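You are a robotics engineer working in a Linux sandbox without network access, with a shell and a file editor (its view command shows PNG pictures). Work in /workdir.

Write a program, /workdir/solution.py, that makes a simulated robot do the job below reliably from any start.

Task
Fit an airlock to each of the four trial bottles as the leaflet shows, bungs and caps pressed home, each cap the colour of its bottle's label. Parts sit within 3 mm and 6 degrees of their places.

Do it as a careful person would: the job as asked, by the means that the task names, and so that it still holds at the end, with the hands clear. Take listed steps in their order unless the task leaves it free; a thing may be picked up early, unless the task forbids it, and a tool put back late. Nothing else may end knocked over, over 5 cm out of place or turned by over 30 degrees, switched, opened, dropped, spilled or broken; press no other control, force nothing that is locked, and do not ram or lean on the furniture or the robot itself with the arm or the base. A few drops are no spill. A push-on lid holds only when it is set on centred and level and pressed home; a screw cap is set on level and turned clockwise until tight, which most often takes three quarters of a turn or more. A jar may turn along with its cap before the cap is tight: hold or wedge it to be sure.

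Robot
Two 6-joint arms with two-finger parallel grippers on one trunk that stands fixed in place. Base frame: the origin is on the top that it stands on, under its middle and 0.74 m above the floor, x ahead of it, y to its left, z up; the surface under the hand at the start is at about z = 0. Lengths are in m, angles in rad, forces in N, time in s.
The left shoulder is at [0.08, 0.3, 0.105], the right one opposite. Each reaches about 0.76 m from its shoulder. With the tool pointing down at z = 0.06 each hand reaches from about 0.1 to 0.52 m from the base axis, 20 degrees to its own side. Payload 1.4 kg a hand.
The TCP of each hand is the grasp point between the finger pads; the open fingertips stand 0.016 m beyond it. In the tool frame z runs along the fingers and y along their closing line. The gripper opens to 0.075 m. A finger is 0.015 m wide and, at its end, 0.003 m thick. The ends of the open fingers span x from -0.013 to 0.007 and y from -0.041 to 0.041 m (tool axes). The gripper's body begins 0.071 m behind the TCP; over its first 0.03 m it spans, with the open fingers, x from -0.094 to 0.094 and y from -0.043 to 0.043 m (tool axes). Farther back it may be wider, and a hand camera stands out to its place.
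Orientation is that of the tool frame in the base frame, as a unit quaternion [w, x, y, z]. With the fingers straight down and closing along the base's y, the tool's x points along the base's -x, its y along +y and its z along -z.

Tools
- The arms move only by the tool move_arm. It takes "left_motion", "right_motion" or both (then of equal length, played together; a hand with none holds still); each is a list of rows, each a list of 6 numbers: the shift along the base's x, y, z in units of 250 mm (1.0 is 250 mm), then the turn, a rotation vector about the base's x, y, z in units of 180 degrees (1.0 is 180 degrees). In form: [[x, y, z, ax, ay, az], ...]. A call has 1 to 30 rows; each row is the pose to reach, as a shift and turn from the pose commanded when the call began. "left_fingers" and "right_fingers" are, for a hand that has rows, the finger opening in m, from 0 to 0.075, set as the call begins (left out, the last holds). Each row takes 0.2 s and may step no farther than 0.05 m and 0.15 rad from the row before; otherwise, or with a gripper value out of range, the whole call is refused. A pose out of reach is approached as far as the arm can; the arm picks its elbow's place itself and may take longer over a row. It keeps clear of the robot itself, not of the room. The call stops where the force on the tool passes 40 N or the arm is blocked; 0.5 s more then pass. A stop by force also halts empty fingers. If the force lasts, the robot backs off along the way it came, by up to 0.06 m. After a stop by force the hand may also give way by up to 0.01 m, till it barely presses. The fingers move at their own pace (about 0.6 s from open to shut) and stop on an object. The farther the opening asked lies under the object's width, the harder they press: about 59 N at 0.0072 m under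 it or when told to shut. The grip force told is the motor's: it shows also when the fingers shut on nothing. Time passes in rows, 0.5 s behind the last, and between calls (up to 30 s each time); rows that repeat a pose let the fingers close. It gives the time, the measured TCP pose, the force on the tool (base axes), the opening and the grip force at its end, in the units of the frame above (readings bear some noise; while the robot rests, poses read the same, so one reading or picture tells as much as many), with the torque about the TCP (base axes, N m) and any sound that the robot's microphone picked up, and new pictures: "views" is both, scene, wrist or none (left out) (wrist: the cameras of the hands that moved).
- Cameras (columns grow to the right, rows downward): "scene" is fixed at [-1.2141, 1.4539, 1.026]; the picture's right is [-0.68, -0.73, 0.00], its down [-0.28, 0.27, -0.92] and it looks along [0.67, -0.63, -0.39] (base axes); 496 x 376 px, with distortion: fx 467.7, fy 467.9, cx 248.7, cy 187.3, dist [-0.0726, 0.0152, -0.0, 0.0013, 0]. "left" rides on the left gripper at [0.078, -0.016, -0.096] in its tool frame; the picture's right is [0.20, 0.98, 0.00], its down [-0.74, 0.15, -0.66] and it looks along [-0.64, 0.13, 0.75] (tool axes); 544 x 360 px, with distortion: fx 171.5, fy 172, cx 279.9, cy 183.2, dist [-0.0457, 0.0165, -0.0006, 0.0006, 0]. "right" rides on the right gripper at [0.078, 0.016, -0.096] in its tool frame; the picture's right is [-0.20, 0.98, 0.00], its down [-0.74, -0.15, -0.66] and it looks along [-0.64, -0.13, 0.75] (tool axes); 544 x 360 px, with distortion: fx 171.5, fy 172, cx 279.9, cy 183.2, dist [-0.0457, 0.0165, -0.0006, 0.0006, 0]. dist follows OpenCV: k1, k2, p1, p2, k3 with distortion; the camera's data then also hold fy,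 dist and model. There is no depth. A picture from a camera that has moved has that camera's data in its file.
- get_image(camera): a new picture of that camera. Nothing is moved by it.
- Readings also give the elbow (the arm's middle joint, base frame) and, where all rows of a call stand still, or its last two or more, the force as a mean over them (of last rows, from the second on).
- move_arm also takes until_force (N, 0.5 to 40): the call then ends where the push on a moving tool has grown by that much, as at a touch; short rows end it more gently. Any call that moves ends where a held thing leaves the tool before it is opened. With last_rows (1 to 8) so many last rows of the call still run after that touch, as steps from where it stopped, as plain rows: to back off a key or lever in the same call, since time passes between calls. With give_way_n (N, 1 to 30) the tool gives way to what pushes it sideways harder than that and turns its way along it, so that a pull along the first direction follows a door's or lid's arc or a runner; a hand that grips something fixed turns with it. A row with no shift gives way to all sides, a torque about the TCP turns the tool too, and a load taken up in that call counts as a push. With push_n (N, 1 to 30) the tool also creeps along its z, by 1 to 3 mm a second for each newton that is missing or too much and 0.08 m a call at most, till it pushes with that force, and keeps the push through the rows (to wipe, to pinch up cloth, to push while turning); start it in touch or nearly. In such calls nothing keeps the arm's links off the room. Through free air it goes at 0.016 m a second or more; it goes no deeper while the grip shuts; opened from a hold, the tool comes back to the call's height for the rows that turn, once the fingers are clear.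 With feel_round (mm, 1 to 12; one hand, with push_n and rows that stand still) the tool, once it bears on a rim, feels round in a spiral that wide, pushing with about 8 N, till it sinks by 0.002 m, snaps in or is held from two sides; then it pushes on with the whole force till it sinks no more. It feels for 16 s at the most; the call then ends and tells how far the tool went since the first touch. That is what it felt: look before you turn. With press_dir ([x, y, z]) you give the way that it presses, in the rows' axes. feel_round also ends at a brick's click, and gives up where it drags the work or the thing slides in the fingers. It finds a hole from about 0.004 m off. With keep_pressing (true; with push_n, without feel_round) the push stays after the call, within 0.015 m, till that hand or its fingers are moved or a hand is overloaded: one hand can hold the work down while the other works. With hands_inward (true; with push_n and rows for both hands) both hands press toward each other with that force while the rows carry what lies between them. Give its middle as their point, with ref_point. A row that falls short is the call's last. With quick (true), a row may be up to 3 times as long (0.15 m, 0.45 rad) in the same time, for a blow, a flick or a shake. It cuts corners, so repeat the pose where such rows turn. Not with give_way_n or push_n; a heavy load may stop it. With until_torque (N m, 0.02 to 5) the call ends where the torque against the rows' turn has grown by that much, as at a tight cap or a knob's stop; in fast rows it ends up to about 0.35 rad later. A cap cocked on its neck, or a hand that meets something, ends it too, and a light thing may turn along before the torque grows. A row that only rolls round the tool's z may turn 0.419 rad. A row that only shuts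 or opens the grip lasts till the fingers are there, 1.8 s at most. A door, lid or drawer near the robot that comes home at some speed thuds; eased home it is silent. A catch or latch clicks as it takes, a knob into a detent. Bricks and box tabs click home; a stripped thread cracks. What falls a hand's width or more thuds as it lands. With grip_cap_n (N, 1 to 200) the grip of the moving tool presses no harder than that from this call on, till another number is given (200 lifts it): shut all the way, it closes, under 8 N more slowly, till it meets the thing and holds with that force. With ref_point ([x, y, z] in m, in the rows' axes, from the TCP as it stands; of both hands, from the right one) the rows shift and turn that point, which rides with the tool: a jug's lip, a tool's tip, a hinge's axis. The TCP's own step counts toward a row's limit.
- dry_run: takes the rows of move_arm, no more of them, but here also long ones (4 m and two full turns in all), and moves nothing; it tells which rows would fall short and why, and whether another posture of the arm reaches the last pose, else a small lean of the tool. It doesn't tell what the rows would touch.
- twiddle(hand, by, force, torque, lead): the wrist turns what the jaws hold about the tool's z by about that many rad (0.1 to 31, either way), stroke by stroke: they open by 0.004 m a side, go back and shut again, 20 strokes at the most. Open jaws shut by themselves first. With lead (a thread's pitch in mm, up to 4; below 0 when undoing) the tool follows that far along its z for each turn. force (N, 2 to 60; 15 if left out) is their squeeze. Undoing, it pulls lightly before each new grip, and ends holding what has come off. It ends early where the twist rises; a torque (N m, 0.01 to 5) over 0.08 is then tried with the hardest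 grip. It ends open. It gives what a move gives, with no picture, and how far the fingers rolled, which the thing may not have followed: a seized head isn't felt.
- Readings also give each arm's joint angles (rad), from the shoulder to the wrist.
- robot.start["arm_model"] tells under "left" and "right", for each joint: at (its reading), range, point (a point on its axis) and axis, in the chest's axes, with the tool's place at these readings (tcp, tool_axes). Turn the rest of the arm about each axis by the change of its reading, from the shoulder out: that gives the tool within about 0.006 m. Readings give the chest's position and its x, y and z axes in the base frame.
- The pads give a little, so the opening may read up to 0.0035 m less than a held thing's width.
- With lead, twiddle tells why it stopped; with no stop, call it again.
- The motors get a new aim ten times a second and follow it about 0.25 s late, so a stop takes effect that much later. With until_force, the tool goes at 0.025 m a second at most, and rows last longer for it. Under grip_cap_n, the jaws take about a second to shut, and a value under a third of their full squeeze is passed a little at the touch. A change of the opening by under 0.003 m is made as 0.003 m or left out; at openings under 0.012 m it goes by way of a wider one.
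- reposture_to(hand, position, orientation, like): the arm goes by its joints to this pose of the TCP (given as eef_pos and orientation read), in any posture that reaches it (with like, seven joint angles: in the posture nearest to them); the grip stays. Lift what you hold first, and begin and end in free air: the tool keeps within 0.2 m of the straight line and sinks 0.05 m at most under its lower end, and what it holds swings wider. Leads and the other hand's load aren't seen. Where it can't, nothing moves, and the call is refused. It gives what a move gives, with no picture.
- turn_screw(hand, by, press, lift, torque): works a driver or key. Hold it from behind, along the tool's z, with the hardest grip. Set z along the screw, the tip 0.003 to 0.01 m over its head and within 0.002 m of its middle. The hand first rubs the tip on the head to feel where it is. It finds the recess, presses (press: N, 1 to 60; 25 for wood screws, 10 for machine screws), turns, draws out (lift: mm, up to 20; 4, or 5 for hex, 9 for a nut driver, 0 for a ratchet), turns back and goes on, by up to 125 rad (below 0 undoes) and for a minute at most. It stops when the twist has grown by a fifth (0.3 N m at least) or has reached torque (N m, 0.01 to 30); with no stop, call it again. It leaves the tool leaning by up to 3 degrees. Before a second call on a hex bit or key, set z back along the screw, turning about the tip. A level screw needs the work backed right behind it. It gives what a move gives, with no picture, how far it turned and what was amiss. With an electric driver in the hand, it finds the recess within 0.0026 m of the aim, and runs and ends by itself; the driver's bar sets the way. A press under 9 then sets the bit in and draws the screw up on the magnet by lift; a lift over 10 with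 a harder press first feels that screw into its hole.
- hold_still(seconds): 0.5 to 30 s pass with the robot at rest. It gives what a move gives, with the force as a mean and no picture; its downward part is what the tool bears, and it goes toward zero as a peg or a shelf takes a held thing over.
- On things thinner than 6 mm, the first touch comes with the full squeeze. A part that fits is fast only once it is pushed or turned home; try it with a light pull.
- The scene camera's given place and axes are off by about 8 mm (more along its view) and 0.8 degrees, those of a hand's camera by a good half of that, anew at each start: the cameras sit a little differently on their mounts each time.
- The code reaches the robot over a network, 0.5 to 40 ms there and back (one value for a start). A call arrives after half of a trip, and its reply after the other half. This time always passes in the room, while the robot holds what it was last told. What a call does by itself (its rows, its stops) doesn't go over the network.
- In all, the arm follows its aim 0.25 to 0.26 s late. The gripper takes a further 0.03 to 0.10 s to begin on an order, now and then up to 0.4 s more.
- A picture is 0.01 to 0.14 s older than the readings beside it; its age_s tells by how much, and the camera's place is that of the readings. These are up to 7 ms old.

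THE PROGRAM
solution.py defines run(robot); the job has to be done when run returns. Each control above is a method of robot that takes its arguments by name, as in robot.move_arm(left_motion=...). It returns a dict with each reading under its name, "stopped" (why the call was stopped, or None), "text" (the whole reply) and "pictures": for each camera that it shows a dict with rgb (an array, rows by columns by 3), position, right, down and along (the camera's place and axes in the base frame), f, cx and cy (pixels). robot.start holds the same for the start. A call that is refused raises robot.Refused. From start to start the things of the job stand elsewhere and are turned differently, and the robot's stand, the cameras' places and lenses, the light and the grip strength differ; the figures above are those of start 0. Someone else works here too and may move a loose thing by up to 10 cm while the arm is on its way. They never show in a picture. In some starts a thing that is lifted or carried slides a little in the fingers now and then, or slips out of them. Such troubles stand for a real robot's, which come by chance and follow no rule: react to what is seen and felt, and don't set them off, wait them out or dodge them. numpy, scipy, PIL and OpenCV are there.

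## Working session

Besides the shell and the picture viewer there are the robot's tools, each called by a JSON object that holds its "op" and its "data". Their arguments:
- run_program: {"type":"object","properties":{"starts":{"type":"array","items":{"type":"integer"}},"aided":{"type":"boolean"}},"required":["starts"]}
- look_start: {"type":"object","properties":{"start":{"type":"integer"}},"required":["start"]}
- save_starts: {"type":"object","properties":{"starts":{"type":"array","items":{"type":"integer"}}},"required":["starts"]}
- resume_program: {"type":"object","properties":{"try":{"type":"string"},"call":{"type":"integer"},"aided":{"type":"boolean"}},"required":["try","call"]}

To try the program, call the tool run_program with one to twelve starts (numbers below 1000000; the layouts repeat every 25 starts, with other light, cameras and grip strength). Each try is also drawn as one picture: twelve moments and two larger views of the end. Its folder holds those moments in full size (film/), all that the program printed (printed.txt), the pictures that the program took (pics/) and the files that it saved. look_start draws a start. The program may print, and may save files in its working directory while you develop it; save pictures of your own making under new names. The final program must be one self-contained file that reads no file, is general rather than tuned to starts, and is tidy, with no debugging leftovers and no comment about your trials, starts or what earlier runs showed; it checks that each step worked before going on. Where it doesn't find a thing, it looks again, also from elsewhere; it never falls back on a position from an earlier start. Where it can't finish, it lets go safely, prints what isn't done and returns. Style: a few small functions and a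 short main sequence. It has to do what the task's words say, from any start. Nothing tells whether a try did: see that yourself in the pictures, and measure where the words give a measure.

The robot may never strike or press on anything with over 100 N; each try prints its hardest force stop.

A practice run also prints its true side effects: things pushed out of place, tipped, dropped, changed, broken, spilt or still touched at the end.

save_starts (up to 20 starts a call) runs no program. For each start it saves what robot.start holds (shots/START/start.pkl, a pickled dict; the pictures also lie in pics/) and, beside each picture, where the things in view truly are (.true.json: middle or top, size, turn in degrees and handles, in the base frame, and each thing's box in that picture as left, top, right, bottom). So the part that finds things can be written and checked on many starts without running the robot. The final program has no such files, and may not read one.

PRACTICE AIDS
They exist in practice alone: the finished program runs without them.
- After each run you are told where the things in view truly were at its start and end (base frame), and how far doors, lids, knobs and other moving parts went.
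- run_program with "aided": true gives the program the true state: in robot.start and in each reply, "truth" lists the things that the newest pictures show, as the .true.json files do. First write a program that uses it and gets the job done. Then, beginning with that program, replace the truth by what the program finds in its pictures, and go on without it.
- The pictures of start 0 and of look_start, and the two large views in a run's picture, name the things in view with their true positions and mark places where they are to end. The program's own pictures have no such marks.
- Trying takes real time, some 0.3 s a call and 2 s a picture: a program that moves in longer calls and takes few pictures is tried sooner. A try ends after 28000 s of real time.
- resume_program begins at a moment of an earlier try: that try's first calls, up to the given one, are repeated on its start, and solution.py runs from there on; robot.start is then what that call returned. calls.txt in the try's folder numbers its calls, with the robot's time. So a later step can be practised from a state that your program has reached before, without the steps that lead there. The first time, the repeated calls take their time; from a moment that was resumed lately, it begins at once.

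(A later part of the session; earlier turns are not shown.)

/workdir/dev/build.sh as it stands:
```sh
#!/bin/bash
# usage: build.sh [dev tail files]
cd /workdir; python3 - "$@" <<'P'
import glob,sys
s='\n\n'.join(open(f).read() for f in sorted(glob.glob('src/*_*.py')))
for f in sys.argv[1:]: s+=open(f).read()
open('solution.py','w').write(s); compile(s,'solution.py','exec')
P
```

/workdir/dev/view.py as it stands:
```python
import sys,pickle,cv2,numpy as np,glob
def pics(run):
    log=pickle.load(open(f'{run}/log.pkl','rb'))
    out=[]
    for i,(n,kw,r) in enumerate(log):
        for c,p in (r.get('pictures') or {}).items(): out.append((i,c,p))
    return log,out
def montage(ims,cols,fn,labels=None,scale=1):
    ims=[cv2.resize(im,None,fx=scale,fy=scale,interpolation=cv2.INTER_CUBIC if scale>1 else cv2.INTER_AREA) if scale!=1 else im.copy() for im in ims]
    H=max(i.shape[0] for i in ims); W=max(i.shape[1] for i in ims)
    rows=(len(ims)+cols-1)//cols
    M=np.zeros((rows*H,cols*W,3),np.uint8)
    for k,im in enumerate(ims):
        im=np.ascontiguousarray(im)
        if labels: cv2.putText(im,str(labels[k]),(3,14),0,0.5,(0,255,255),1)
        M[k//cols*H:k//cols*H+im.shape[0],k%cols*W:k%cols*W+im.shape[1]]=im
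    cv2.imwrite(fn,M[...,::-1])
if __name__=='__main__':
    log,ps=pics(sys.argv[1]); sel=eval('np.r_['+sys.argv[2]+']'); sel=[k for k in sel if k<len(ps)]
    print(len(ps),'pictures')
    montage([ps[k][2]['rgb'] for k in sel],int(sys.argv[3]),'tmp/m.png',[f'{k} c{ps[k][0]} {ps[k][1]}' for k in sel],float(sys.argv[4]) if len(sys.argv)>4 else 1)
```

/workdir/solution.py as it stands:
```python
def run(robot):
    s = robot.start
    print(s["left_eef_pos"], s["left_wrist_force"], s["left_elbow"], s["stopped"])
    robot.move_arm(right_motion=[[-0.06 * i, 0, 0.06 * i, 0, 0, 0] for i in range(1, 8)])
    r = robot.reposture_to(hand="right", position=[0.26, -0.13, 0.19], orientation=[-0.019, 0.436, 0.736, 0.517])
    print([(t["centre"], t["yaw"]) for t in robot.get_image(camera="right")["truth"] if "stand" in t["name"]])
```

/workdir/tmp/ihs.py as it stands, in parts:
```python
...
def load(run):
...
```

{"op": "run_program", "data": {"starts": [620], "aided": true}}

```text
start 620: the program ran to its end; ended at 3 s after 3 calls; force stops 0; side effects: none; picture: runs/069_start620/film.png
truly, at the start (base frame, m): airlock body middle [0.339, 0.388, 0.026], turned -8.0 degrees; inner cup middle [0.239, -0.237, 0.028], turned -39.0 degrees; airlock body middle [0.553, 0.373, 0.017], turned -58.0 degrees; inner cup middle [0.207, -0.096, 0.028], turned -153.0 degrees; airlock body middle [0.562, 0.335, 0.017], turned -54.0 degrees; inner cup middle [0.397, -0.194, 0.028], turned -6.0 degrees; airlock body middle [0.514, 0.456, 0.026], turned -60.0 degrees; inner cup middle [0.551, -0.264, 0.01], turned 93.0 degrees; bored bung middle [0.28, 0.335, 0.025], turned -168.0 degrees; red airlock cap middle [0.407, -0.292, 0.013], turned 137.0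 degrees; bored bung middle [0.218, 0.434, 0.025], turned 42.0 degrees; yellow airlock cap middle [0.257, -0.29, 0.014], turned -1.0 degrees; bored bung middle [0.322, 0.464, 0.025], turned -168.0 degrees; green airlock cap middle [0.513, -0.172, 0.017], turned -150.0 degrees; bored bung middle [0.172, 0.361, 0.015], turned -96.0 degrees; blue airlock cap middle [0.188, -0.022, 0.014], turned -11.0 degrees
truly, at the end (base frame, m): airlock body middle [0.339, 0.388, 0.026], turned -8.0 degrees; airlock body middle [0.553, 0.373, 0.017], turned -58.0 degrees; inner cup middle [0.207, -0.096, 0.028], turned -153.0 degrees; airlock body middle [0.562, 0.335, 0.017], turned -54.0 degrees; inner cup middle [0.397, -0.194, 0.028], turned -6.0 degrees; airlock body middle [0.514, 0.456, 0.026], turned -60.0 degrees; inner cup middle [0.551, -0.264, 0.01], turned 93.0 degrees; bored bung middle [0.28, 0.335, 0.025], turned -168.0 degrees; red airlock cap middle [0.407, -0.292, 0.013], turned 137.0 degrees; bored bung middle [0.218, 0.434, 0.025], turned 42.0 degrees; yellow airlock cap middle [0.257, -0.29, 0.014], turned -1.0 degrees; bored bung middle [0.322, 0.464, 0.025], turned -168.0 degrees; green airlock cap middle [0.513, -0.172, 0.017], turned -150.0 degrees; bored bung middle [0.172, 0.361, 0.015], turned -96.0 degrees; blue airlock cap middle [0.188, -0.022, 0.014], turned -11.0 degrees; yeast trial stand middle [0.299, 0.099, 0.078], turned -91.0 degrees
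[0.1807, 0.5338, 0.1302] [0.5, 0.3, 0.7] [0.0779, 0.326, 0.3692] None
[]
```

View /workdir/runs/055_start620/pics/000_scene.png

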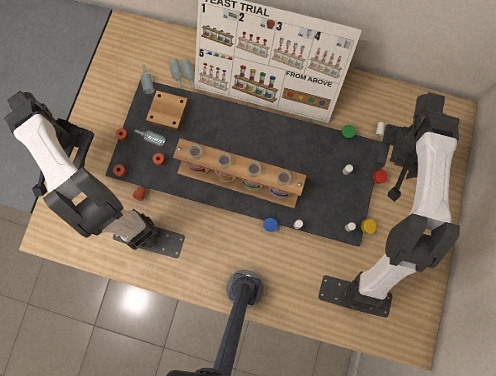

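```bash
cd /workdir && dev/build.sh; ls shots | tr '\n' ' '; echo; python3 - <<'P'
import glob,json,collections
seen=collections.defaultdict(set)
for f in glob.glob('shots/*/**/*.true.json',recursive=True)+glob.glob('start0/**/*.true.json',recursive=True):
    j=json.load(open(f))
    ts=j if isinstance(j,list) else j.get('things') or j.get('truth') or []
    for t in ts:
        if any(k in t['name'] for k in ('stand','board','block')):
            seen[f.split('/')[1]].add((t['name'].split()[-1],tuple(t['centre'][:2]),t['yaw']))
for k in sorted(seen,key=lambda s:(len(s),s)): print(k,sorted(seen[k]))
P
cat dev/tail_log.py; cat dev/trace.py
```

```text
0 1 10 11 12 13 14 15 16 17 18 19 2 20 21 22 23 24 25 26 27 28 29 3 4 5 50 51 6 7 8 9 
1 [('board', (0.355, 0.05), -90.0)]
3 [('board', (0.355, 0.05), -90.0)]
7 [('board', (0.355, 0.05), -90.0)]
10 [('stand', (0.295, -0.05), -90.0)]
14 [('board', (0.355, 0.05), -90.0)]
16 [('board', (0.355, 0.05), -90.0)]
19 [('stand', (0.295, -0.05), -90.0)]
21 [('stand', (0.245, -0.05), -90.0)]
22 [('board', (0.355, 0.05), -90.0)]
26 [('board', (0.355, 0.05), -90.0)]
28 [('board', (0.355, 0.05), -90.0)]
29 [('stand', (0.295, -0.05), -90.0)]


import pickle, time, os, glob
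np.set_printoptions(precision=1,suppress=True,linewidth=190)
SC=np.r_[[1000]*3,[57.3]*3]
LIMIT=1600
class Logged:
    def __init__(s,robot):
        s.robot=robot; s.start=robot.start; s.Refused=robot.Refused; s.log=[('start',{},robot.start)]; s.last=robot.start; s.truth=robot.start.get('truth',[]); s.base=0
    def __getattr__(s,name):
        def call(**kw):
            if s.n>LIMIT: raise RuntimeError('call limit')
            r=getattr(s.robot,name)(**kw); s.log.append((name,kw,r))
            if 'time' in r: s.last=r
            if r.get('truth'): s.truth=r['truth']
            return r
        return call
    @property
    def n(s): return s.base+len(s.log)-1
    def save(s): pickle.dump(s.log,open('log.pkl','wb'))
class _P(pickle.Pickler):
    def persistent_id(s,o):
        if isinstance(o,Logged): return 'robot'
        if isinstance(o,type) and globals().get(o.__name__) is o: return o.__name__
        if isinstance(o,Kind): return o.name.upper()
        if isinstance(o,Thing):
            for k in ('MAT','TABLE','BLOCK','RACK'):
                if o is globals()[k]: return k
        if isinstance(o,np.ndarray) and o.dtype==np.float32 and o.shape==(360,544): return 'map'
def checkpoint(bench,extra=None):
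    robot=bench.arms[0].robot; state={k:v for k,v in bench.__dict__.items() if k!='survey'}
    _P(open(f'cp{robot.n}.pkl','wb')).dump((state,extra))
def restore(robot,run,n):
    class U(pickle.Unpickler):
        def persistent_load(s,k): return robot if k=='robot' else None if k=='map' else globals()[k]
    state,extra=U(open(f'/workdir/runs/{run}/cp{n}.pkl','rb')).load(); bench=Bench.__new__(Bench); bench.__dict__=state
    if robot is not None: robot.base=n
    bench.__dict__.setdefault('backdrops',[WALLS]+[f for f in bench.fixtures if len(f.shape.solids)==1 and abs(f.pose[0,2])>.3])
    for a,o in zip(bench.arms,bench.arms[::-1]): a.other=o; a.__dict__.setdefault('shunned',[np.full(6,9.)])
    return bench,extra
def board_origin(bench):
    a=bench.arms[0]; m=a.foot-a.model.foot[:3,3]
    return np.array([min((.305,.355),key=lambda x:abs(x-m[0])),min((-.1,-.05,0,.05,.1),key=lambda y:abs(y-m[1])),0])
def true_near(bench,part):
    "error (mm) of the part's place against the newest truth, true tilt, own tilt"
    T=[t for t in bench.arms[0].robot.truth if t['name'].endswith(part.kind.name)]
    if not T: return None
    o=board_origin(bench); t=min(T,key=lambda t:length(np.array(t['centre'])-o-part.place))
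    return f"err {(part.place+o-t['centre'])*1000} tilt {np.degrees(np.arccos(part.axis[2].clip(-1,1))):.1f}/{t['tilt']} true {(np.array(t['centre'])-o)*1000}"
def force(arm): r=arm.robot.last; return np.array(r[arm.side+'_wrist_force'])
def gripf(arm): return arm.robot.last[arm.side+'_gripper_force']


# ---- dev tracing (not part of the final program)
import traceback
def wrap(name,after=None,before=None,owner=None):
    f=getattr(owner,name) if owner else globals()[name]
    def g(*a,**k):
        if before: before(*a,**k)
        r=f(*a,**k)
        if after: after(r,*a,**k)
        return r
    setattr(owner,name,g) if owner else globals().__setitem__(name,g)
LOG=[]; G={}
def note(*a):
    r=G['robot']; LOG.append(f"c{r.n} t{r.last['time']:.0f} "+' '.join(map(str,a)))
def tn(part): return true_near(G['bench'],part) or ''
wrap('__init__',lambda r,b,robot:G.update(bench=b),owner=Bench)
wrap('__init__',lambda r,t,what,*a:note('TROUBLE',what),owner=Trouble)
wrap('plan',lambda m,b,parts,goal:note('plan',m.arm.side,m.part.colour,m.part.place*1000,f'tilt {np.degrees(np.arccos(m.part.axis[2].clip(-1,1))):.0f} pitch {np.degrees(np.arctan2(-m.grasp[2,0],-m.grasp[2,2])):.0f} merit {m.merit:.2f}','goal' if m.goal is goal else f'DETOUR {m.goal[:3,3]*1000}'))
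wrap('refine',lambda r,*a,**k:G.update(score=r))
wrap('look_closely',lambda r,b,p,v:note('  close',r,f"{G['score']:.2f}",tn(p)),lambda b,p,v:G.update(old=p.pose))
wrap('turn_closed_end_up',lambda r,p,*a:note('  end',f'{r:.2f}',p.place*1000,p.axis))
wrap('grab',lambda r,a,*_:note('  grab',f'w {a.opening*1000:.1f} g {gripf(a):.0f}'),owner=Arm)
wrap('viewpoint',lambda r,b,a,place,axis,d,sj,e:note('  view',a.side,f'{r[0]:.2f}',(a.model.camera(r[1])[:3,3]-place)*1000,f'dq {length(r[1]-a.joints):.1f}') if not a.load else 0,owner=Bench)
wrap('fit_grip',lambda r,*a:G.setdefault('fs',[]).append(r[0]))
def _fih(r,b,a,v):
    note('  hand',len(v),'%.2f/%.2f'%tuple(G['fs'][-2:]),(step_between(G['grip'],a.grip)*SC)[[0,1,2,4]],tn(a.load))
    G.setdefault('hands',[]).append(dict(n=G['robot'].n,kind=a.load.kind.name,colour=a.load.colour,tool=a.tool,old=G['grip'],new=a.grip,side=a.side,opening=a.opening,mount=a.model.mount,fitted=[(p.kind.name,p.pose) for p in b.fitted],cams=[a.side,a.other.side,a.other.side],views=[(x.pose,x.joints,x.table_colour) for x in v],truth=G['robot'].truth,origin=board_origin(b)))
wrap('find_in_hand',_fih,lambda b,a,v:G.update(grip=a.grip))
wrap('glide',lambda r,a,*_,**k:G.setdefault('gl',[]).append(a.load and (a.held()[0].place,force(a)[2])),owner=Arm)
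wrap('slide_in',lambda r,a,goal:note('  slide',r,*[f'{(p-goal[:3,3])*1000}/{f:.0f}' for p,f in G['gl'][:None if r else -1]]),lambda *a:G.update(gl=[]))
def _home(r,a,tool,point=None,tolerance=0):
    if tolerance==.0004:
        g=tool@a.grip; note('  home',(a.held()[0].place-g[:3,3])*1000,g[:3,3]*1000,tn(a.load))
        if INSIDE:
            v=[a.other.look(),a.look()][::-1]; b=G['bench']
            G.setdefault('inside',[]).append(dict(n=G['robot'].n,kind='cup',colour='cup',tool=a.tool,old=a.grip,new=a.grip,goal=g,side=a.side,opening=a.opening,mount=a.model.mount,fitted=[(p.kind.name,p.pose) for p in b.fitted],cams=[a.side,a.other.side],views=[(x.pose,x.joints,x.table_colour) for x in v],truth=G['robot'].truth,origin=board_origin(b)))
wrap('settle',_home,owner=Arm)
wrap('drop_in',lambda r,a,g:note('  drop',r,tn(a.load)))
INSIDE=False
wrap('lock_on',lambda r,v,m,s:note('  LOCK',step_between(G['vp'],v.pose)*SC) if v.pose is not G['vp'] else 0,lambda v,m,s:G.update(vp=v.pose))
wrap('match',lambda r,*a:G.update(match=r[0]))
wrap('confirm',lambda r,b,p:note('  confirm',f"{G['match']:.2f}"))
wrap('examine',lambda r,b,p,v:note('  EXAMINE',p.colour,f"{G['score']:.2f}",p.axis,tn(p)))
def _tc(b,body):
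    o=board_origin(b)
    for t in G['robot'].truth:
        c=np.array(t['centre'])-o-body.place*[1,1,0]
        if t['name'].endswith('cup') and length(c[:2])<.012: return c*1000
wrap('cup_in_mouth',lambda r,v,m:note('  mouth',r[0][:2]*1000,f'{r[1]:.2f}'))
wrap('cup_offset',lambda r,b,body:note('  OFFSET',None if r is None else r[:2]*1000,'true',_tc(b,body)))
wrap('astride',lambda r,b,body,way:note('  FLICK',r[0].side,f'{abs(r[1][:3,1]@way):.2f}'))
wrap('grip_anew',lambda r,*a:note('  REGRIP'))
wrap('press',lambda r,a,j,p,f:G.setdefault('pr',[]).append(f"{f:.0f}:{a.held()[0].place[2]*1000:.0f}/{force(a)[2]:.0f}"),owner=Arm)
wrap('press_home',lambda r,a,g:note('  press',r,a.heard,*G.pop('pr',[])))
wrap('find_missing',lambda r,b,v:note('  missing',len(v),[c for k,c in b.missing()]),owner=Bench)
def _fit(r,b,kind,colour,neck):
    note('FIT',colour,r)
    if CHECKPOINTS: checkpoint(b,G['labels'])
wrap('fit',_fit)
def _sv(r,b):
    G['labels']=r; note('labels',r)
    if CHECKPOINTS: checkpoint(b,r)
wrap('survey',_sv,owner=Bench)
CHECKPOINTS=True; RESUME=None; _print=print; print=lambda *a:0
_run=run
def run(robot):
    G['robot']=robot=Logged(robot); t0=time.process_time()
    try:
        if RESUME:
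            bench,labels=restore(robot,*RESUME); G.update(bench=bench,labels=labels); _fit0=fit; done=[len(bench.fitted)]
            def fit1(*a):
                done[0]-=1; return done[0]>=0 or _fit0(*a)
            bench.survey=lambda:labels
            globals().update(Bench=lambda r:bench,fit=fit1)
        _run(robot)
    except Exception: note(traceback.format_exc()[-900:]); _print(LOG[-1][-300:])
    finally:
        open('trace.txt','w').write('\n'.join(LOG)); pickle.dump(G.get('hands'),open('hands.pkl','wb')); pickle.dump(G.get('inside'),open('inside.pkl','wb')); robot.save()
        _print(f"calls {robot.n} time {robot.last['time']:.0f} cpu {time.process_time()-t0:.0f} fitted {len(G['bench'].fitted)}")
```

```bash
cd /workdir && sed -n '1,/^class Calibration/p' src/c_vision.py && sed -n '/def solve/,$p' src/c_vision.py | tail -n +13 && grep -n "NECKS\|RACK\|BLOCK\|LANDMARKS\|FURNITURE\|MAT\b" src/*.py | grep -v "^src/b_shapes" | cut -c1-170
```

```text
# ---------------------------------------------------------------------------- pictures


def ramp(value, low, high):
    return np.clip((value - low) / (high - low), 0, 1)


def pick_pixels(image, pixels):
    pixels = pixels.astype(np.float32).reshape(-1, pixels.shape[-2], 2)
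    return cv2.remap(image, pixels, None, cv2.INTER_LINEAR, borderMode=cv2.BORDER_REPLICATE)


class View:
    """A hand camera's picture, with the camera's true pose as far as it is known."""

    def __init__(self, picture, joints, pose, table=None):
        self.image = cv2.GaussianBlur(picture["rgb"].astype(np.float32), (0, 0), 0.7)
        self.focus, self.centre = np.array([picture["f"], picture["fy"]]), np.array([picture["cx"], picture["cy"]])
        self.distortion, self.joints, self.pose = picture["dist"], joints, pose
        self.free = np.ones(self.image.shape[:2], np.uint8)
        self.maps, self.table_colour = {}, table

    @property
    def eye(self):
        return self.pose[:3, 3]

    def project(self, points):
        local = (points - self.eye) @ self.pose[:3, :3]
        flat = local[..., :2] / np.maximum(local[..., 2:], 1e-3)
        k1, k2, p1, p2, _ = self.distortion
        square = np.minimum(dot(flat, flat), 6)[..., None]
        scale = 1 + k1 * square + k2 * square ** 2 + 2 * (flat @ [p2, p1])[..., None]
        return self.focus * (flat * scale + square * [p2, p1]) + self.centre

    def shows(self, pixels):
        """Which pixels lie in the picture and clear of the camera's own hand."""
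        corner = np.array(self.free.shape[::-1]) - 3
        column, row = np.moveaxis(np.clip(pixels, 0, corner).astype(int), -1, 0)
        return ((pixels > 2) & (pixels < corner)).all(-1) & (self.free[row, column] > 0)

    def sees(self, points, scene):
        seen = self.shows(self.project(points))
        seen[seen] = ~scene.hides(self.eye, points[seen])
        return seen

    def likeness(self, colour):
        if colour not in self.maps:
            self.maps[colour] = colour_map(self, colour).astype(np.float32)
        return self.maps[colour]


def colour_map(view, colour):
    """How much each pixel looks like a material, judged against the colour of the table."""
    if colour in ("wood", "not wood"):
        wood = ramp(view.image[..., 0] - 0.8 * view.image[..., 2], 10, 80)
        return wood if colour == "wood" else 1 - wood
    relative = (view.image + 8) / (view.table_colour + 8)
    red, light, blue = np.moveaxis(np.log(relative), -1, 0)
    red, blue = red - light, blue - light
    crimson = ramp(blue + 0.3 * red, 0.15, 0.27)
    pale = ramp(relative @ [-0.69, 0, 1], 0.33, 0.62) * ramp(blue - red, 0.75, 0.6)
    return {"bung": lambda: ramp(red + blue, 0.17, 0.35) * ramp(red, 0.1, 0.3) * (1 - crimson),
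            "body": lambda: ramp(red, -0.42, -0.32) * (ramp(relative @ [-3.15, 2.63, 1.11], 0, 1.2)
                                                       + 0.3 * pale * ramp(red, -0.05, -0.22)),
            "cup": lambda: ramp(red, -0.3, -0.16) * ramp(red, 0.2, 0) * (0.8 * pale * ramp(blue - red, 0.05, 0.2)
                                                                         + 0.2 * ramp(light, -0.6, -0.2)),
            "red": lambda: ramp(red + blue, 0.35, 0.55) * crimson,
            "yellow": lambda: ramp(blue, -0.25, -0.5) * ramp(red, 0.3, 0.15) * ramp(red, -0.4, -0.2),
            "green": lambda: ramp(red, -0.28, -0.45) * ramp(blue, 0.15, 0),
            "blue": lambda: ramp(blue, 0.33, 0.48) * ramp(red, -0.15, -0.3)}[colour]()


def table_colour(views, scene):
    spots = np.mgrid[-0.25:0.3:0.02, -0.56:0.52:0.02, 0:1].reshape(3, -1).T + 0.002 * UP
    spots = spots[(np.abs(spots[:, :2]) > MAT_HALF + 0.02).any(1)]
    return np.median(np.vstack([pick_pixels(view.image, view.project(spots))[0, view.sees(spots, scene)]
                                for view in views]), 0)


def find_leaflet(views, scene):
    """Slide the leaflet along the mat, in steps of 1 mm, to where the pictures show its two sides."""
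    across, width = np.arange(-0.4, 0.4, 0.001), round(2000 * LEAFLET_HALF)
    points = carry(LEAFLET.pose, np.array([[[0.002, y, z] for z in np.arange(0.01, 0.2, 0.01)] for y in across]))
    edges, seen = 0, 0.5
    for view in views:
        weight = view.sees(points, scene) * ramp(length(points - view.eye), 0.5, 0.15)
        contrast = length(np.gradient(pick_pixels(view.image, view.project(points)), axis=0))
        edges, seen = edges + (weight * np.tanh(contrast / 8)).sum(1), seen + weight.sum(1)
    middle = across[np.argmax((edges / seen)[:-width] + (edges / seen)[width:]) + width // 2]
    return Thing(LEAFLET.shape, shifted(LEAFLET.pose, [0, middle, 0]))


def outline(view, thing, scene):
    """The visible points of a thing's outline, their pixels, outward normals and pixel gradients."""
    points, along, outward = thing.contour(view.eye)
    seen = view.sees(points, scene)
    points, along, outward = points[seen], along[seen], outward[seen]
    pixels = view.project(points)
    normals = unit(view.project(points + 1e-4 * along) - pixels) @ [[0, 1], [-1, 0]]
    rate = dot(view.project(points + 1e-4 * outward) - pixels, normals)[:, None] / 1e-4
    return points, pixels, normals * np.sign(rate), outward * np.abs(rate)


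def edge_offsets(view, colour, pixels, normals, reach):
    """How far along each normal the colour ends, in pixels, and how clearly. Pale parts may show any edge."""
    steps, pale = np.arange(-reach - 2, reach + 2.1, 0.5), colour in ("body", "cup")
    lines = pixels[:, None] + steps[:, None] * normals[:, None]
    colours = sum(pick_pixels(view.image, lines + normals[:, None] @ [[0, by], [-by, 0]]) for by in (-1.2, 0, 1.2)) / 3
    like = pick_pixels(view.likeness(colour), lines)
    contrast = length(colours[:, 5:-3] - colours[:, 3:-5]) * view.shows(lines[:, 4:-4])
    fall = like[:, :-8] - like[:, 8:]
    contrast *= 2.5 * ramp(fall, -0.2, 0.1) if pale else ramp(fall, 0, 0.3)
    steps, each = steps[4:-4], np.arange(len(pixels))
    best = np.argmax(np.sqrt(contrast) * np.exp(-0.5 * (steps / reach) ** 2), 1).clip(1, len(steps) - 2)
    best = (best + np.argmax([contrast[each, best + i] for i in (-1, 0, 1)], 0) - 1).clip(1, len(steps) - 2)
    before, peak, after = (contrast[each, best + i] for i in (-1, 0, 1))
    fine = np.clip(0.5 * (before - after) / np.minimum(before - 2 * peak + after, -1e-6), -0.5, 0.5)
    return steps[best] + 0.5 * fine, ramp(peak, 4, 20) * (peak >= np.maximum(before, after))


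def edge_evidence(view, things, scene, reach, pivot):
    """Normal equations for the nudge about the pivot that brings the things onto their edges."""
    weight, pull = np.zeros((6, 6)), np.zeros(6)
    for thing in things:
        points, pixels, normals, gradients = outline(view, thing, scene)
        if len(points):
            near = max(1, 0.15 / length(points - view.eye).mean())
            offsets, clarity = edge_offsets(view, thing.colour, pixels, normals, near * reach)
            spread = near * max(0.5, reach / 3)
            slopes = np.c_[gradients, np.cross(points - pivot, gradients)]
            trust = clarity / (1 + (offsets / spread) ** 2) ** 2 / (3 * (spread / near) ** 2)
            weight, pull = weight + (slopes.T * trust) @ slopes, pull + slopes.T @ (trust * offsets)
    return weight, pull


def share_on_edges(view, things, scene):
    hits, count = 0, 1
    for thing in things:
        _, pixels, normals, _ = outline(view, thing, scene)
        if len(pixels):
            offsets, clarity = edge_offsets(view, thing.colour, pixels, normals, 2)
            hits, count = hits + clarity @ np.exp(-2 * offsets ** 2), count + len(pixels)
    return hits / count


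def softened(weight, pull, spread):
    """The evidence that is left once an independent error of this spread is allowed for."""
    soft = np.linalg.inv(np.eye(6) + weight * spread ** 2)
    return soft @ weight, soft @ pull


# ---------------------------------------------------------------------------- calibration

ERROR_SPREAD = np.repeat([0.02, 0.02, 0.05, 0.05, 0.006, 0.006], 3)     # foot, joint zeros, camera mount
PLAY = np.repeat([0.0005, 0.0015], 3)                                   # what no such error explains
STRAY = np.repeat([0.003, 0.012], 3)                                    # how a hand may be off in an odd posture


def aligned(view, marks, scene, reaches, pivot, spread):
    """A copy of the view, its camera nudged about the pivot so that the marks lie on their edges."""
    guess, trust, step = copy(view), np.diag(spread ** -2), np.zeros(6)
    for reach in reaches:
        weight, pull = edge_evidence(guess, marks, scene, reach, pivot)
        step -= np.linalg.solve(weight + trust, pull + trust @ step)
        guess.pose = nudged(frame(pivot), step) @ frame(-pivot) @ view.pose
    return guess


def lock_on(view, marks, scene):
    """Move the view's camera if a wide search finds the marks' edges much better than a narrow one does."""
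    near, far = (aligned(view, marks, scene, reaches, view.eye, 4 * STRAY)
                 for reaches in ((4, 3, 2, 2), (22, 16, 12, 9, 6, 4, 3, 2, 2)))
    if share_on_edges(far, marks, scene) > share_on_edges(near, marks, scene) + 0.1:
        view.pose = far.pose


class Calibration:
src/d_parts.py:56:MOUTH_HEIGHT = NECKS[0, 2] + BODY.seat + BODY.half_length    # of a fitted body
src/d_parts.py:71:    on_block = (np.maximum(np.abs(x - BLOCK.place[0]), np.abs(y - BLOCK.place[1])) < BLOCK_HALF) & block
src/d_parts.py:72:    return np.where(on_block, BLOCK_TOP, MAT_TOP * on_mat)
src/d_parts.py:253:    """The colours of the bottles' labels, in the order of NECKS."""
src/d_parts.py:256:    shares = np.zeros((len(NECKS), len(CAP_COLOURS)))
src/d_parts.py:257:    for (i, neck), view in itertools.product(enumerate(NECKS), views):
src/d_parts.py:261:    order = max(itertools.permutations(range(len(NECKS))), key=lambda order: shares[range(len(NECKS)), order].sum())
src/e_arms.py:28:    def __init__(self, what, place=BLOCK.place):
src/h_grasps.py:67:    scene, chosen = Scene([thing for thing in bench.things(part) if thing not in (MAT, TABLE)]), []
src/i_bench.py:13:        self.fixtures, self.loose, self.fitted, self.not_there = list(FURNITURE), [], [], []
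src/i_bench.py:20:        self.backdrops.append(find_leaflet(views, Scene(FURNITURE)))
src/i_bench.py:24:        return read_labels(views, Scene(FURNITURE))
src/i_bench.py:27:        views, scene = look_round(arm), Scene(FURNITURE)
src/i_bench.py:29:        arm.model.fit(views, [MAT, RACK, BLOCK], scene, [28, 22, 16, 12], keep=False)
src/i_bench.py:30:        arm.model.fit(views, LANDMARKS, scene, [9, 6, 4, 3, 2, 2])
src/i_bench.py:48:        return LANDMARKS + [part for part in self.fitted if part.kind in (BUNG, BODY)]
src/k_checks.py:13:            lock_on(view, LANDMARKS, Scene(bench.things()))
src/l_main.py:5:    beside, above = length((part.place - NECKS)[:, :2]).min(), part.place[2] - NECKS[0, 2] - part.kind.seat
src/l_main.py:88:    bench.search(BLOCK.place + 0.05 * UP)
src/l_main.py:90:        for neck, label in reversed(list(zip(NECKS, labels))):
```

```bash
cd /workdir && cat dev/lib.py && python3 - <<'P'
import glob,pickle,collections,os
seen=collections.defaultdict(list)
fs=sorted(glob.glob('runs/*/log.pkl')); print(len(fs), sum(os.path.getsize(f) for f in fs)/1e9)
for f in fs:
    try: log=pickle.load(open(f,'rb'))
    except Exception as e: continue
    if log[0][2].get('time',1)>0.01: continue
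    first={}
    for i,(n,k,r) in enumerate(log):
        for t in r.get('truth') or []:
            if any(w in t['name'] for w in ('stand','board','block')): first.setdefault(t['name'].split()[-1],(i,tuple(round(1000*c) for c in t['centre'][:2]),t['yaw']))
    st=int(f.split('start')[1].split('/')[0])
    if 'stand' in first: seen[st%25].append((st,)+first['stand'][1:])
for k in sorted(seen): print(k, sorted(set(s[1:] for s in seen[k])), sorted(set(s[0] for s in seen[k])))
P
```

```text
import sys,pickle,glob,time,os
sys.path.insert(0,'/workdir/dev')
from view import pics,montage
for _f in sorted(glob.glob('/workdir/src/[a-y]_*.py')): exec(compile(open(_f).read(),_f,'exec'))
np.set_printoptions(precision=2,suppress=True,linewidth=190)
SC=np.r_[[1000]*3,[57.3]*3]
def read_pose(r,h): return frame(np.array(r[h+'_eef_pos'])-[.06,.3 if h=='left' else -.3,0],Rotation.from_quat(np.roll(r[h+'_orientation'],-1)).as_matrix())
def cam_of(p,h): return frame(p['position']-[.06,.3 if h=='left' else -.3,0],Rotation.from_matrix(np.array([p['right'],p['down'],p['along']]).T).as_matrix())
def draw(view,things,scene,sc=2,col=(0,255,0)):
    im=cv2.resize(view.image.clip(0,255).astype(np.uint8),None,fx=sc,fy=sc,interpolation=cv2.INTER_CUBIC)
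    for t in things:
        for u in outline(view,t,scene)[1]:
            x,y=((u+.5)*sc-.5).round().astype(int); im[y,x]=col
            im[y:y+1+(sc>2),x:x+2]=col
    return im
class Replay:
    "Arms and calibrated survey views from a logged run"
    def __init__(s,run,n=11):
        s.name=run; s.log=pickle.load(open(run+'/log.pkl','rb')); s.start=s.log[0][2]; s.Refused=KeyError
        s.arms={h:Arm(s,h) for h in('left','right')}; s.views={h:[] for h in s.arms}; s.truth={}
        for i,(name,kw,r) in enumerate(s.log):
            if 'time' in r and 'left_eef_pos' in r:
                for a in s.arms.values(): a.take(r)
            if all(len(v)>=n for v in s.views.values()): break
            for t in r.get('truth',[]): s.truth[tuple(t['centre'])]=t
            if name=='get_image' and kw['camera']!='scene':
                s.r=r; s.views[kw['camera']].append(s.arms[kw['camera']].look())
        s.at=i
    def get_image(s,camera): return s.r
    def calibrate(s):
        for h,a in s.arms.items():
            a.model.find_board(s.views[h]); a.model.fit(s.views[h],LANDMARKS[:3],Scene(FURNITURE),[28,22,16,12],False); a.model.fit(s.views[h],LANDMARKS,Scene(FURNITURE),[9,6,4,3,2,2])
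        return s
def true_parts(R):
    "truth in the board frame: kind, colour, centre, tilt, yaw"
    lay=int(R.name.split('start')[-1])%25; T=dict(R.truth)
    for f in glob.glob(f'/workdir/shots/{lay}/pics/*.true.json'):
        import json; j=json.load(open(f)); j=j if isinstance(j,list) else j.get('things',j)
        for t in j: T.setdefault(tuple(t['centre']),t)
    a=R.arms['left']; m=a.foot-a.model.foot[:3,3]; mat=np.array([min((.305,.355),key=lambda x:abs(x-m[0])),min((-.1,-.05,0,.05,.1),key=lambda y:abs(y-m[1])),0])
    for t in T.values():
        if t['name']=='black work board': mat=np.array([*t['centre'][:2],0])
    out=[]
    for t in T.values():
        k=t['name'].split()[-1]; c=np.array(t['centre'])-mat
        if k in('bung','body','cup','cap') and not any(o[0]==k and length(o[2]-c)<.005 for o in out): out.append((k,t['name'].split()[0] if k=='cap' else k,c,t['tilt'],t['yaw']))
    return out
def prepared(run):
    R=Replay(run).calibrate(); S=Scene(FURNITURE)
    for h in R.views:
        c=table_colour(R.views[h],S)
        for v in R.views[h]: v.table_colour=c
    R.all=R.views['left']+R.views['right']; return R
def jacobian(q):
    T=tool_at(q); return np.array([step_between(T,tool_at(q+1e-5*e))/1e-5 for e in np.eye(6)]).T
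def chain(*parts):
    out=[]
    for run,n in parts:
        log=pickle.load(open(f'runs/{run}/log.pkl','rb')); out+=log[(1 if out else 0):(n+1 if n else None)]
    return out
def cached(run):
    "views (calibrated), truth list, models of a survey run"
    fn='cache/'+os.path.basename(run)+'.pkl'
    if not os.path.exists(fn):
        R=prepared(run); V=[{**v.__dict__,'image':v.image.astype(np.float16),'maps':{}} for v in R.all]
        pickle.dump((V,true_parts(R),{h:a.model.__dict__ for h,a in R.arms.items()},{k:R.start[k] for k in R.start if k!='truth'}),open(fn,'wb'))
    V,P,M,start=pickle.load(open(fn,'rb')); views=[]
    for d in V: v=View.__new__(View); v.__dict__=d; v.image=v.image.astype(np.float32); views.append(v)
    return views,P,M,start
def surveys(pat='*'):
    return sorted(r for p in pat.split(',') for r in glob.glob('runs/00[78]_start'+p)+glob.glob('surveys/*_start'+p))
def offline_bench(run):
    "a Bench with a survey's calibration and detected parts, arms at REST"
    views,P,M,start=cached(run)
    class R: pass
    R.start=start; b=Bench(R)
    for a in b.arms:
        a.model.__dict__=M[a.side]; a.joints=posture(a,REST); foot=a.model.foot[:3,3]*[1,1,0]
        b.fixtures+=[Thing(cone(0,.15,.055)+box(.045,.105,0,.025),frame(foot)),Thing(cone(0,.9,.04),frame(foot-a.foot))]
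    b.fixtures.append(find_leaflet(views,Scene(FURNITURE))); b.views=views
    for k,c,p in pickle.load(open('cache/det'+run[-3:]+'.pkl','rb')):
        if k in('cup','cap') and p[2,2]<-.5: p=frame_along(p[:3,3],-p[:3,2])
        b.loose.append(Part(globals()[k.upper()],p,c))
    return b
KINDS={'bung':BUNG,'body':BODY,'cup':CUP,'cap':CAP}
def hand_cases(run):
    "in-hand looks of a traced run: dict with views (watcher first), true centre/tilt/yaw"
    log=pickle.load(open(f'{run}/log.pkl','rb')); H=pickle.load(open(f'{run}/hands.pkl','rb')); base=int(os.environ.get('BASE',0))
    for h in H:
        ims=[(i,kw['camera'],r) for i,(n,kw,r) in enumerate(log[:h['n']-base+1]) if n=='get_image'][-len(h['views']):]; V=[]
        if 'cams' in h: ims=ims[-1:]+ims[:-1]
        for (i,cam,r),(pose,joints,tc) in zip(ims,h['views']):
            v=View(r['pictures'][cam],joints,pose); v.table_colour=tc; v.cam=cam; v.rgb=r['pictures'][cam]['rgb']; V.append(v)
        h['views']=V; p=(h['tool']@h['new'])[:3,3]; T=[t for t in h['truth'] if t['name'].endswith(h['kind'])]
        h['true']=min(T,key=lambda t:length(np.array(t['centre'])-h['origin']-p)) if T else None
    return H
def crop_at(view,things,place,half=70,sc=3,raw=False):
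    im=draw(view,[] if raw else things,Scene(things),sc); x,y=(view.project(place[None])[0]*sc).astype(int); im=np.pad(im,[(600,600),(600,600),(0,0)]); x=np.clip(x,0,544*sc); y=np.clip(y,0,360*sc)
    return im[y+600-half*sc:y+600+half*sc,x+600-half*sc:x+600+half*sc]
def patch(fn,*pairs):
    import inspect,glob,re
    src=''.join(open(f).read() for f in sorted(glob.glob('/workdir/src/*.py')))
    m=re.search(r'^def '+fn+r'\(.*?(?=^\S)',src+'\n#',re.S|re.M); s=m[0]
    for a,b in zip(pairs[::2],pairs[1::2]): assert a in s,a; s=s.replace(a,b)
    exec(s,globals())
138 6.721460897
0 [((295, 0), -90.0)] [100]
1 [((295, 50), -90.0)] [1, 101, 301]
2 [((295, 0), -90.0)] [2, 302]
3 [((295, 50), -90.0)] [103, 303, 403]
4 [((295, -50), -90.0)] [104, 304]
5 [((295, -50), -90.0)] [105]
6 [((295, 50), -90.0)] [106, 406]
7 [((295, 50), -90.0)] [107, 307]
8 [((295, 50), -90.0)] [108]
9 [((295, 50), -90.0)] [109]
10 [((295, -50), -90.0)] [10, 110, 310]
11 [((245, 0), -90.0)] [111, 311]
12 [((245, -50), -90.0)] [112, 312, 412]
13 [((295, 50), -90.0)] [113, 313, 413]
14 [((295, 50), -90.0)] [114, 314]
15 [((295, 0), -90.0)] [115, 415]
16 [((295, 50), -90.0)] [116, 316]
17 [((295, 50), -90.0)] [117, 417]
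18 [((295, -50), -90.0)] [118, 318, 418]
19 [((295, -50), -90.0)] [119, 319, 419, 519]
20 [((295, 100), -90.0)] [320]
21 [((245, -50), -90.0)] [21, 121]
22 [((295, 50), -90.0)] [122, 322]
23 [((295, -50), -90.0)] [123]
24 [((295, -50), -90.0)] [124]
```

{"op": "save_starts", "data": {"starts": [1020,1045,1070,1095,1120,1145,1170,1195,1220,1245,1270,1295,1320,1345,1370,1395,1420,1445,620,320]}}

```text
shots/1020: start.pkl, pics/000_scene.true.json, pics/000_right.true.json, pics/000_left.true.json
shots/1045: start.pkl, pics/000_scene.true.json, pics/000_right.true.json, pics/000_left.true.json
shots/1070: start.pkl, pics/000_scene.true.json, pics/000_right.true.json, pics/000_left.true.json
shots/1095: start.pkl, pics/000_scene.true.json, pics/000_right.true.json, pics/000_left.true.json
shots/1120: start.pkl, pics/000_scene.true.json, pics/000_right.true.json, pics/000_left.true.json
shots/1145: start.pkl, pics/000_scene.true.json, pics/000_right.true.json, pics/000_left.true.json
shots/1170: start.pkl, pics/000_scene.true.json, pics/000_right.true.json, pics/000_left.true.json
shots/1195: start.pkl, pics/000_scene.true.json, pics/000_right.true.json, pics/000_left.true.json
shots/1220: start.pkl, pics/000_scene.true.json, pics/000_right.true.json, pics/000_left.true.json
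shots/1245: start.pkl, pics/000_scene.true.json, pics/000_right.true.json, pics/000_left.true.json
shots/1270: start.pkl, pics/000_scene.true.json, pics/000_right.true.json, pics/000_left.true.json
shots/1295: start.pkl, pics/000_scene.true.json, pics/000_right.true.json, pics/000_left.true.json
shots/1320: start.pkl, pics/000_scene.true.json, pics/000_right.true.json, pics/000_left.true.json
shots/1345: start.pkl, pics/000_scene.true.json, pics/000_right.true.json, pics/000_left.true.json
shots/1370: start.pkl, pics/000_scene.true.json, pics/000_right.true.json, pics/000_left.true.json
shots/1395: start.pkl, pics/000_scene.true.json, pics/000_right.true.json, pics/000_left.true.json
shots/1420: start.pkl, pics/000_scene.true.json, pics/000_right.true.json, pics/000_left.true.json
shots/1445: start.pkl, pics/000_scene.true.json, pics/000_right.true.json, pics/000_left.true.json
shots/620: start.pkl, pics/000_scene.true.json, pics/000_right.true.json, pics/000_left.true.json
shots/320: start.pkl, pics/000_scene.true.json, pics/000_right.true.json, pics/000_left.true.json
```

```bash
cd /workdir && export PYTHONPATH=dev:$PYTHONPATH && python3 - <<'P'
import glob,json,pickle,cv2,numpy as np
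from view import montage
S=[1020+25*i for i in range(18)]+[620,320]
ims=[]
for s in S:
    st=pickle.load(open(f'shots/{s}/start.pkl','rb'))
    ts=[t for f in glob.glob(f'shots/{s}/pics/*.true.json') for t in (lambda j: j if isinstance(j,list) else j.get('things') or j.get('truth'))(json.load(open(f)))]
    print(s,{(t['name'].split()[-1],tuple(t['centre'][:2]),t['yaw']) for t in ts if 'stand' in t['name']},len({tuple(t['centre']) for t in ts}),np.round(st['left_eef_pos'],2),end=' | ')
    ims.append(st['pictures']['scene']['rgb'][70:240,90:330])
montage(ims,5,'tmp/m.png',[str(s) for s in S],1.2)
P
```

```text
1020 set() 16 [0.18 0.53 0.13] | 1045 set() 16 [0.18 0.53 0.13] | 1070 set() 16 [0.18 0.53 0.13] | 1095 set() 16 [0.18 0.53 0.13] | 1120 set() 16 [0.18 0.53 0.13] | 1145 set() 16 [0.18 0.53 0.13] | 1170 set() 16 [0.18 0.53 0.13] | 1195 set() 16 [0.18 0.53 0.13] | 1220 set() 16 [0.18 0.53 0.13] | 1245 {('stand', (0.295, 0.1), -90.0)} 16 [0.18 0.53 0.13] | 1270 set() 16 [0.18 0.53 0.13] | 1295 set() 16 [0.18 0.53 0.13] | 1320 set() 16 [0.18 0.53 0.13] | 1345 set() 16 [0.18 0.53 0.13] | 1370 set() 16 [0.18 0.53 0.13] | 1395 set() 16 [0.18 0.53 0.13] | 1420 set() 16 [0.18 0.53 0.13] | 1445 set() 16 [0.18 0.53 0.13] | 620 set() 16 [0.18 0.53 0.13] | 320 set() 16 [0.18 0.53 0.13] | 
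```

View /workdir/tmp/m.png

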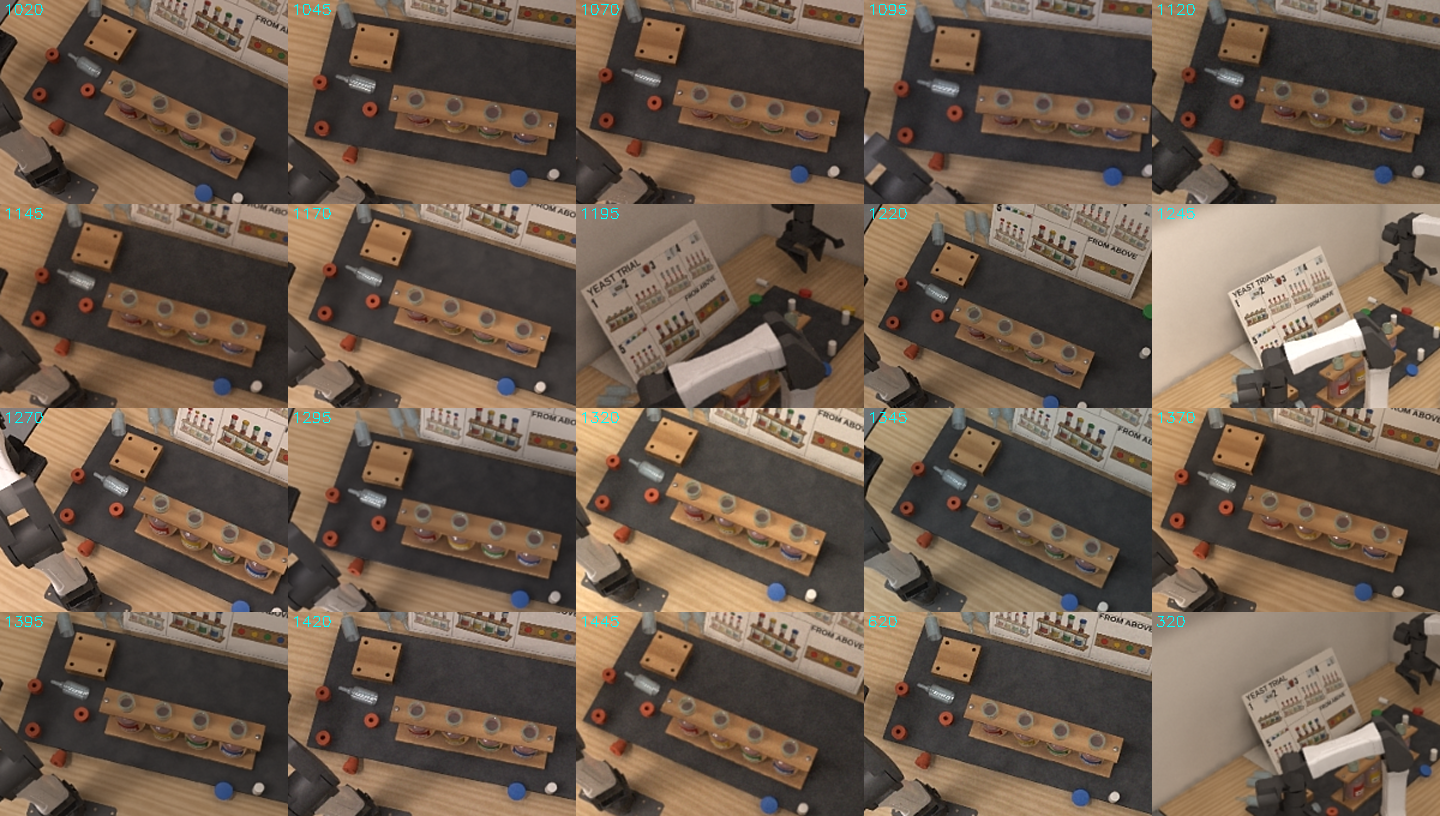

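```bash
cd /workdir && cat src/a_geometry.py | sed -n 1,80p && sed -n 245,262p src/d_parts.py && nproc && ls runs | awk -F_ '{print $1}' | uniq -c | awk '$1>5{printf "%s ",$2}'; ls runs/044_start412 | head -30 | tr '\n' ' '
```

```text
"""Fits an airlock to each of the four trial bottles: first the bungs, then the bodies, the cups and the caps.

Both hands look round, which calibrates the arms against the work board and finds the parts and the labels.
Each part is measured again before it is taken, lined up over its bottle in the view of both hands, brought home
and checked. After any trouble the hands are emptied, the parts are looked for anew and the step is tried again.
"""
import itertools
import re
from contextlib import suppress
from copy import copy

import cv2
import numpy as np
from scipy.linalg import block_diag
from scipy.spatial.transform import Rotation

# ---------------------------------------------------------------------------- geometry

UP = np.array([0.0, 0.0, 1.0])
RANDOM = np.random.default_rng(0)


def length(v):
    return np.linalg.norm(v, axis=-1)


def unit(v):
    return v / (length(v)[..., None] + 1e-12)


def dot(a, b):
    return np.sum(a * b, axis=-1)


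def turn(vector):
    """Rotation matrices of rotation vectors."""
    vector = np.asarray(vector, float)
    return Rotation.from_rotvec(vector.reshape(-1, 3)).as_matrix().reshape(vector.shape + (3,))


def turn_vector(rotation):
    return Rotation.from_matrix(rotation.reshape(-1, 3, 3)).as_rotvec().reshape(rotation.shape[:-1])


def frame(place, rotation=np.eye(3)):
    """Poses as 4 x 4 matrices. Like all helpers here, it also takes stacks."""
    place = np.asarray(place, float)
    pose = np.zeros(np.broadcast_shapes(place.shape[:-1], rotation.shape[:-2]) + (4, 4))
    pose[..., :3, :3], pose[..., :3, 3], pose[..., 3, 3] = rotation, place, 1
    return pose


def frame_along(place, axis):
    """A pose whose z is the given axis."""
    axis = unit(np.asarray(axis, float))
    x = unit(np.cross(np.where(np.abs(axis[..., 1:2]) < 0.8, [0, 1, 0], [1, 0, 0]), axis))
    return frame(place, np.stack([x, np.cross(axis, x), axis], -1))


def inverse(pose):
    return np.linalg.inv(pose)


def carry(pose, points):
    return points @ pose[..., :3, :3].swapaxes(-1, -2) + pose[..., None, :3, 3]


def nudged(pose, step):
    """The pose shifted by step[:3] and turned about its own origin by step[3:], in outer axes."""
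    step = np.asarray(step, float)
    return frame(pose[..., :3, 3] + step[..., :3], turn(step[..., 3:]) @ pose[..., :3, :3])


def shifted(pose, by):
    return frame(pose[..., :3, 3] + by, pose[..., :3, :3])


def step_between(a, b):
    """The step that nudges pose a to pose b."""
    rotation = b[..., :3, :3] @ a[..., :3, :3].swapaxes(-1, -2)
                        for radius in (0.0091, 0.0105))
        scores = np.tanh((inner - outer) / 30) @ seen / max(seen.sum(), 15)
        scores *= length(offsets) < 0.004
        offset = offsets[scores.argmax()]
    return offset, scores.max()


def read_labels(views, scene):
    """The colours of the bottles' labels, in the order of NECKS."""
    around = np.array([[0.036 * np.cos(t), 0.036 * np.sin(t), -depth]
                       for t in np.arange(0, 2 * np.pi, 0.15) for depth in np.arange(0.05, 0.12, 0.004)])
    shares = np.zeros((len(NECKS), len(CAP_COLOURS)))
    for (i, neck), view in itertools.product(enumerate(NECKS), views):
        seen = view.sees(neck + around, scene) & (dot(unit(view.eye - neck - around), around * [1, 1, 0]) > 0.018)
        shares[i] += [pick_pixels(view.likeness(c), view.project(neck + around))[0] @ seen for c in CAP_COLOURS]
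    shares = (shares + 1) / (shares + 1).sum(0)
    order = max(itertools.permutations(range(len(NECKS))), key=lambda order: shares[range(len(NECKS)), order].sum())
    return [CAP_COLOURS[i] for i in order]
2
008 022 028 029 032 036 037 038 039 044 045 055 calls.txt cp111.pkl cp135.pkl cp162.pkl cp193.pkl cp227.pkl cp257.pkl cp290.pkl cp337.pkl cp367.pkl cp429.pkl cp463.pkl cp487.pkl cp514.pkl cp540.pkl cp56.pkl cp566.pkl cp85.pkl film film.png hands.pkl inside.pkl log.pkl pics printed.txt solution.py trace.txt 
```

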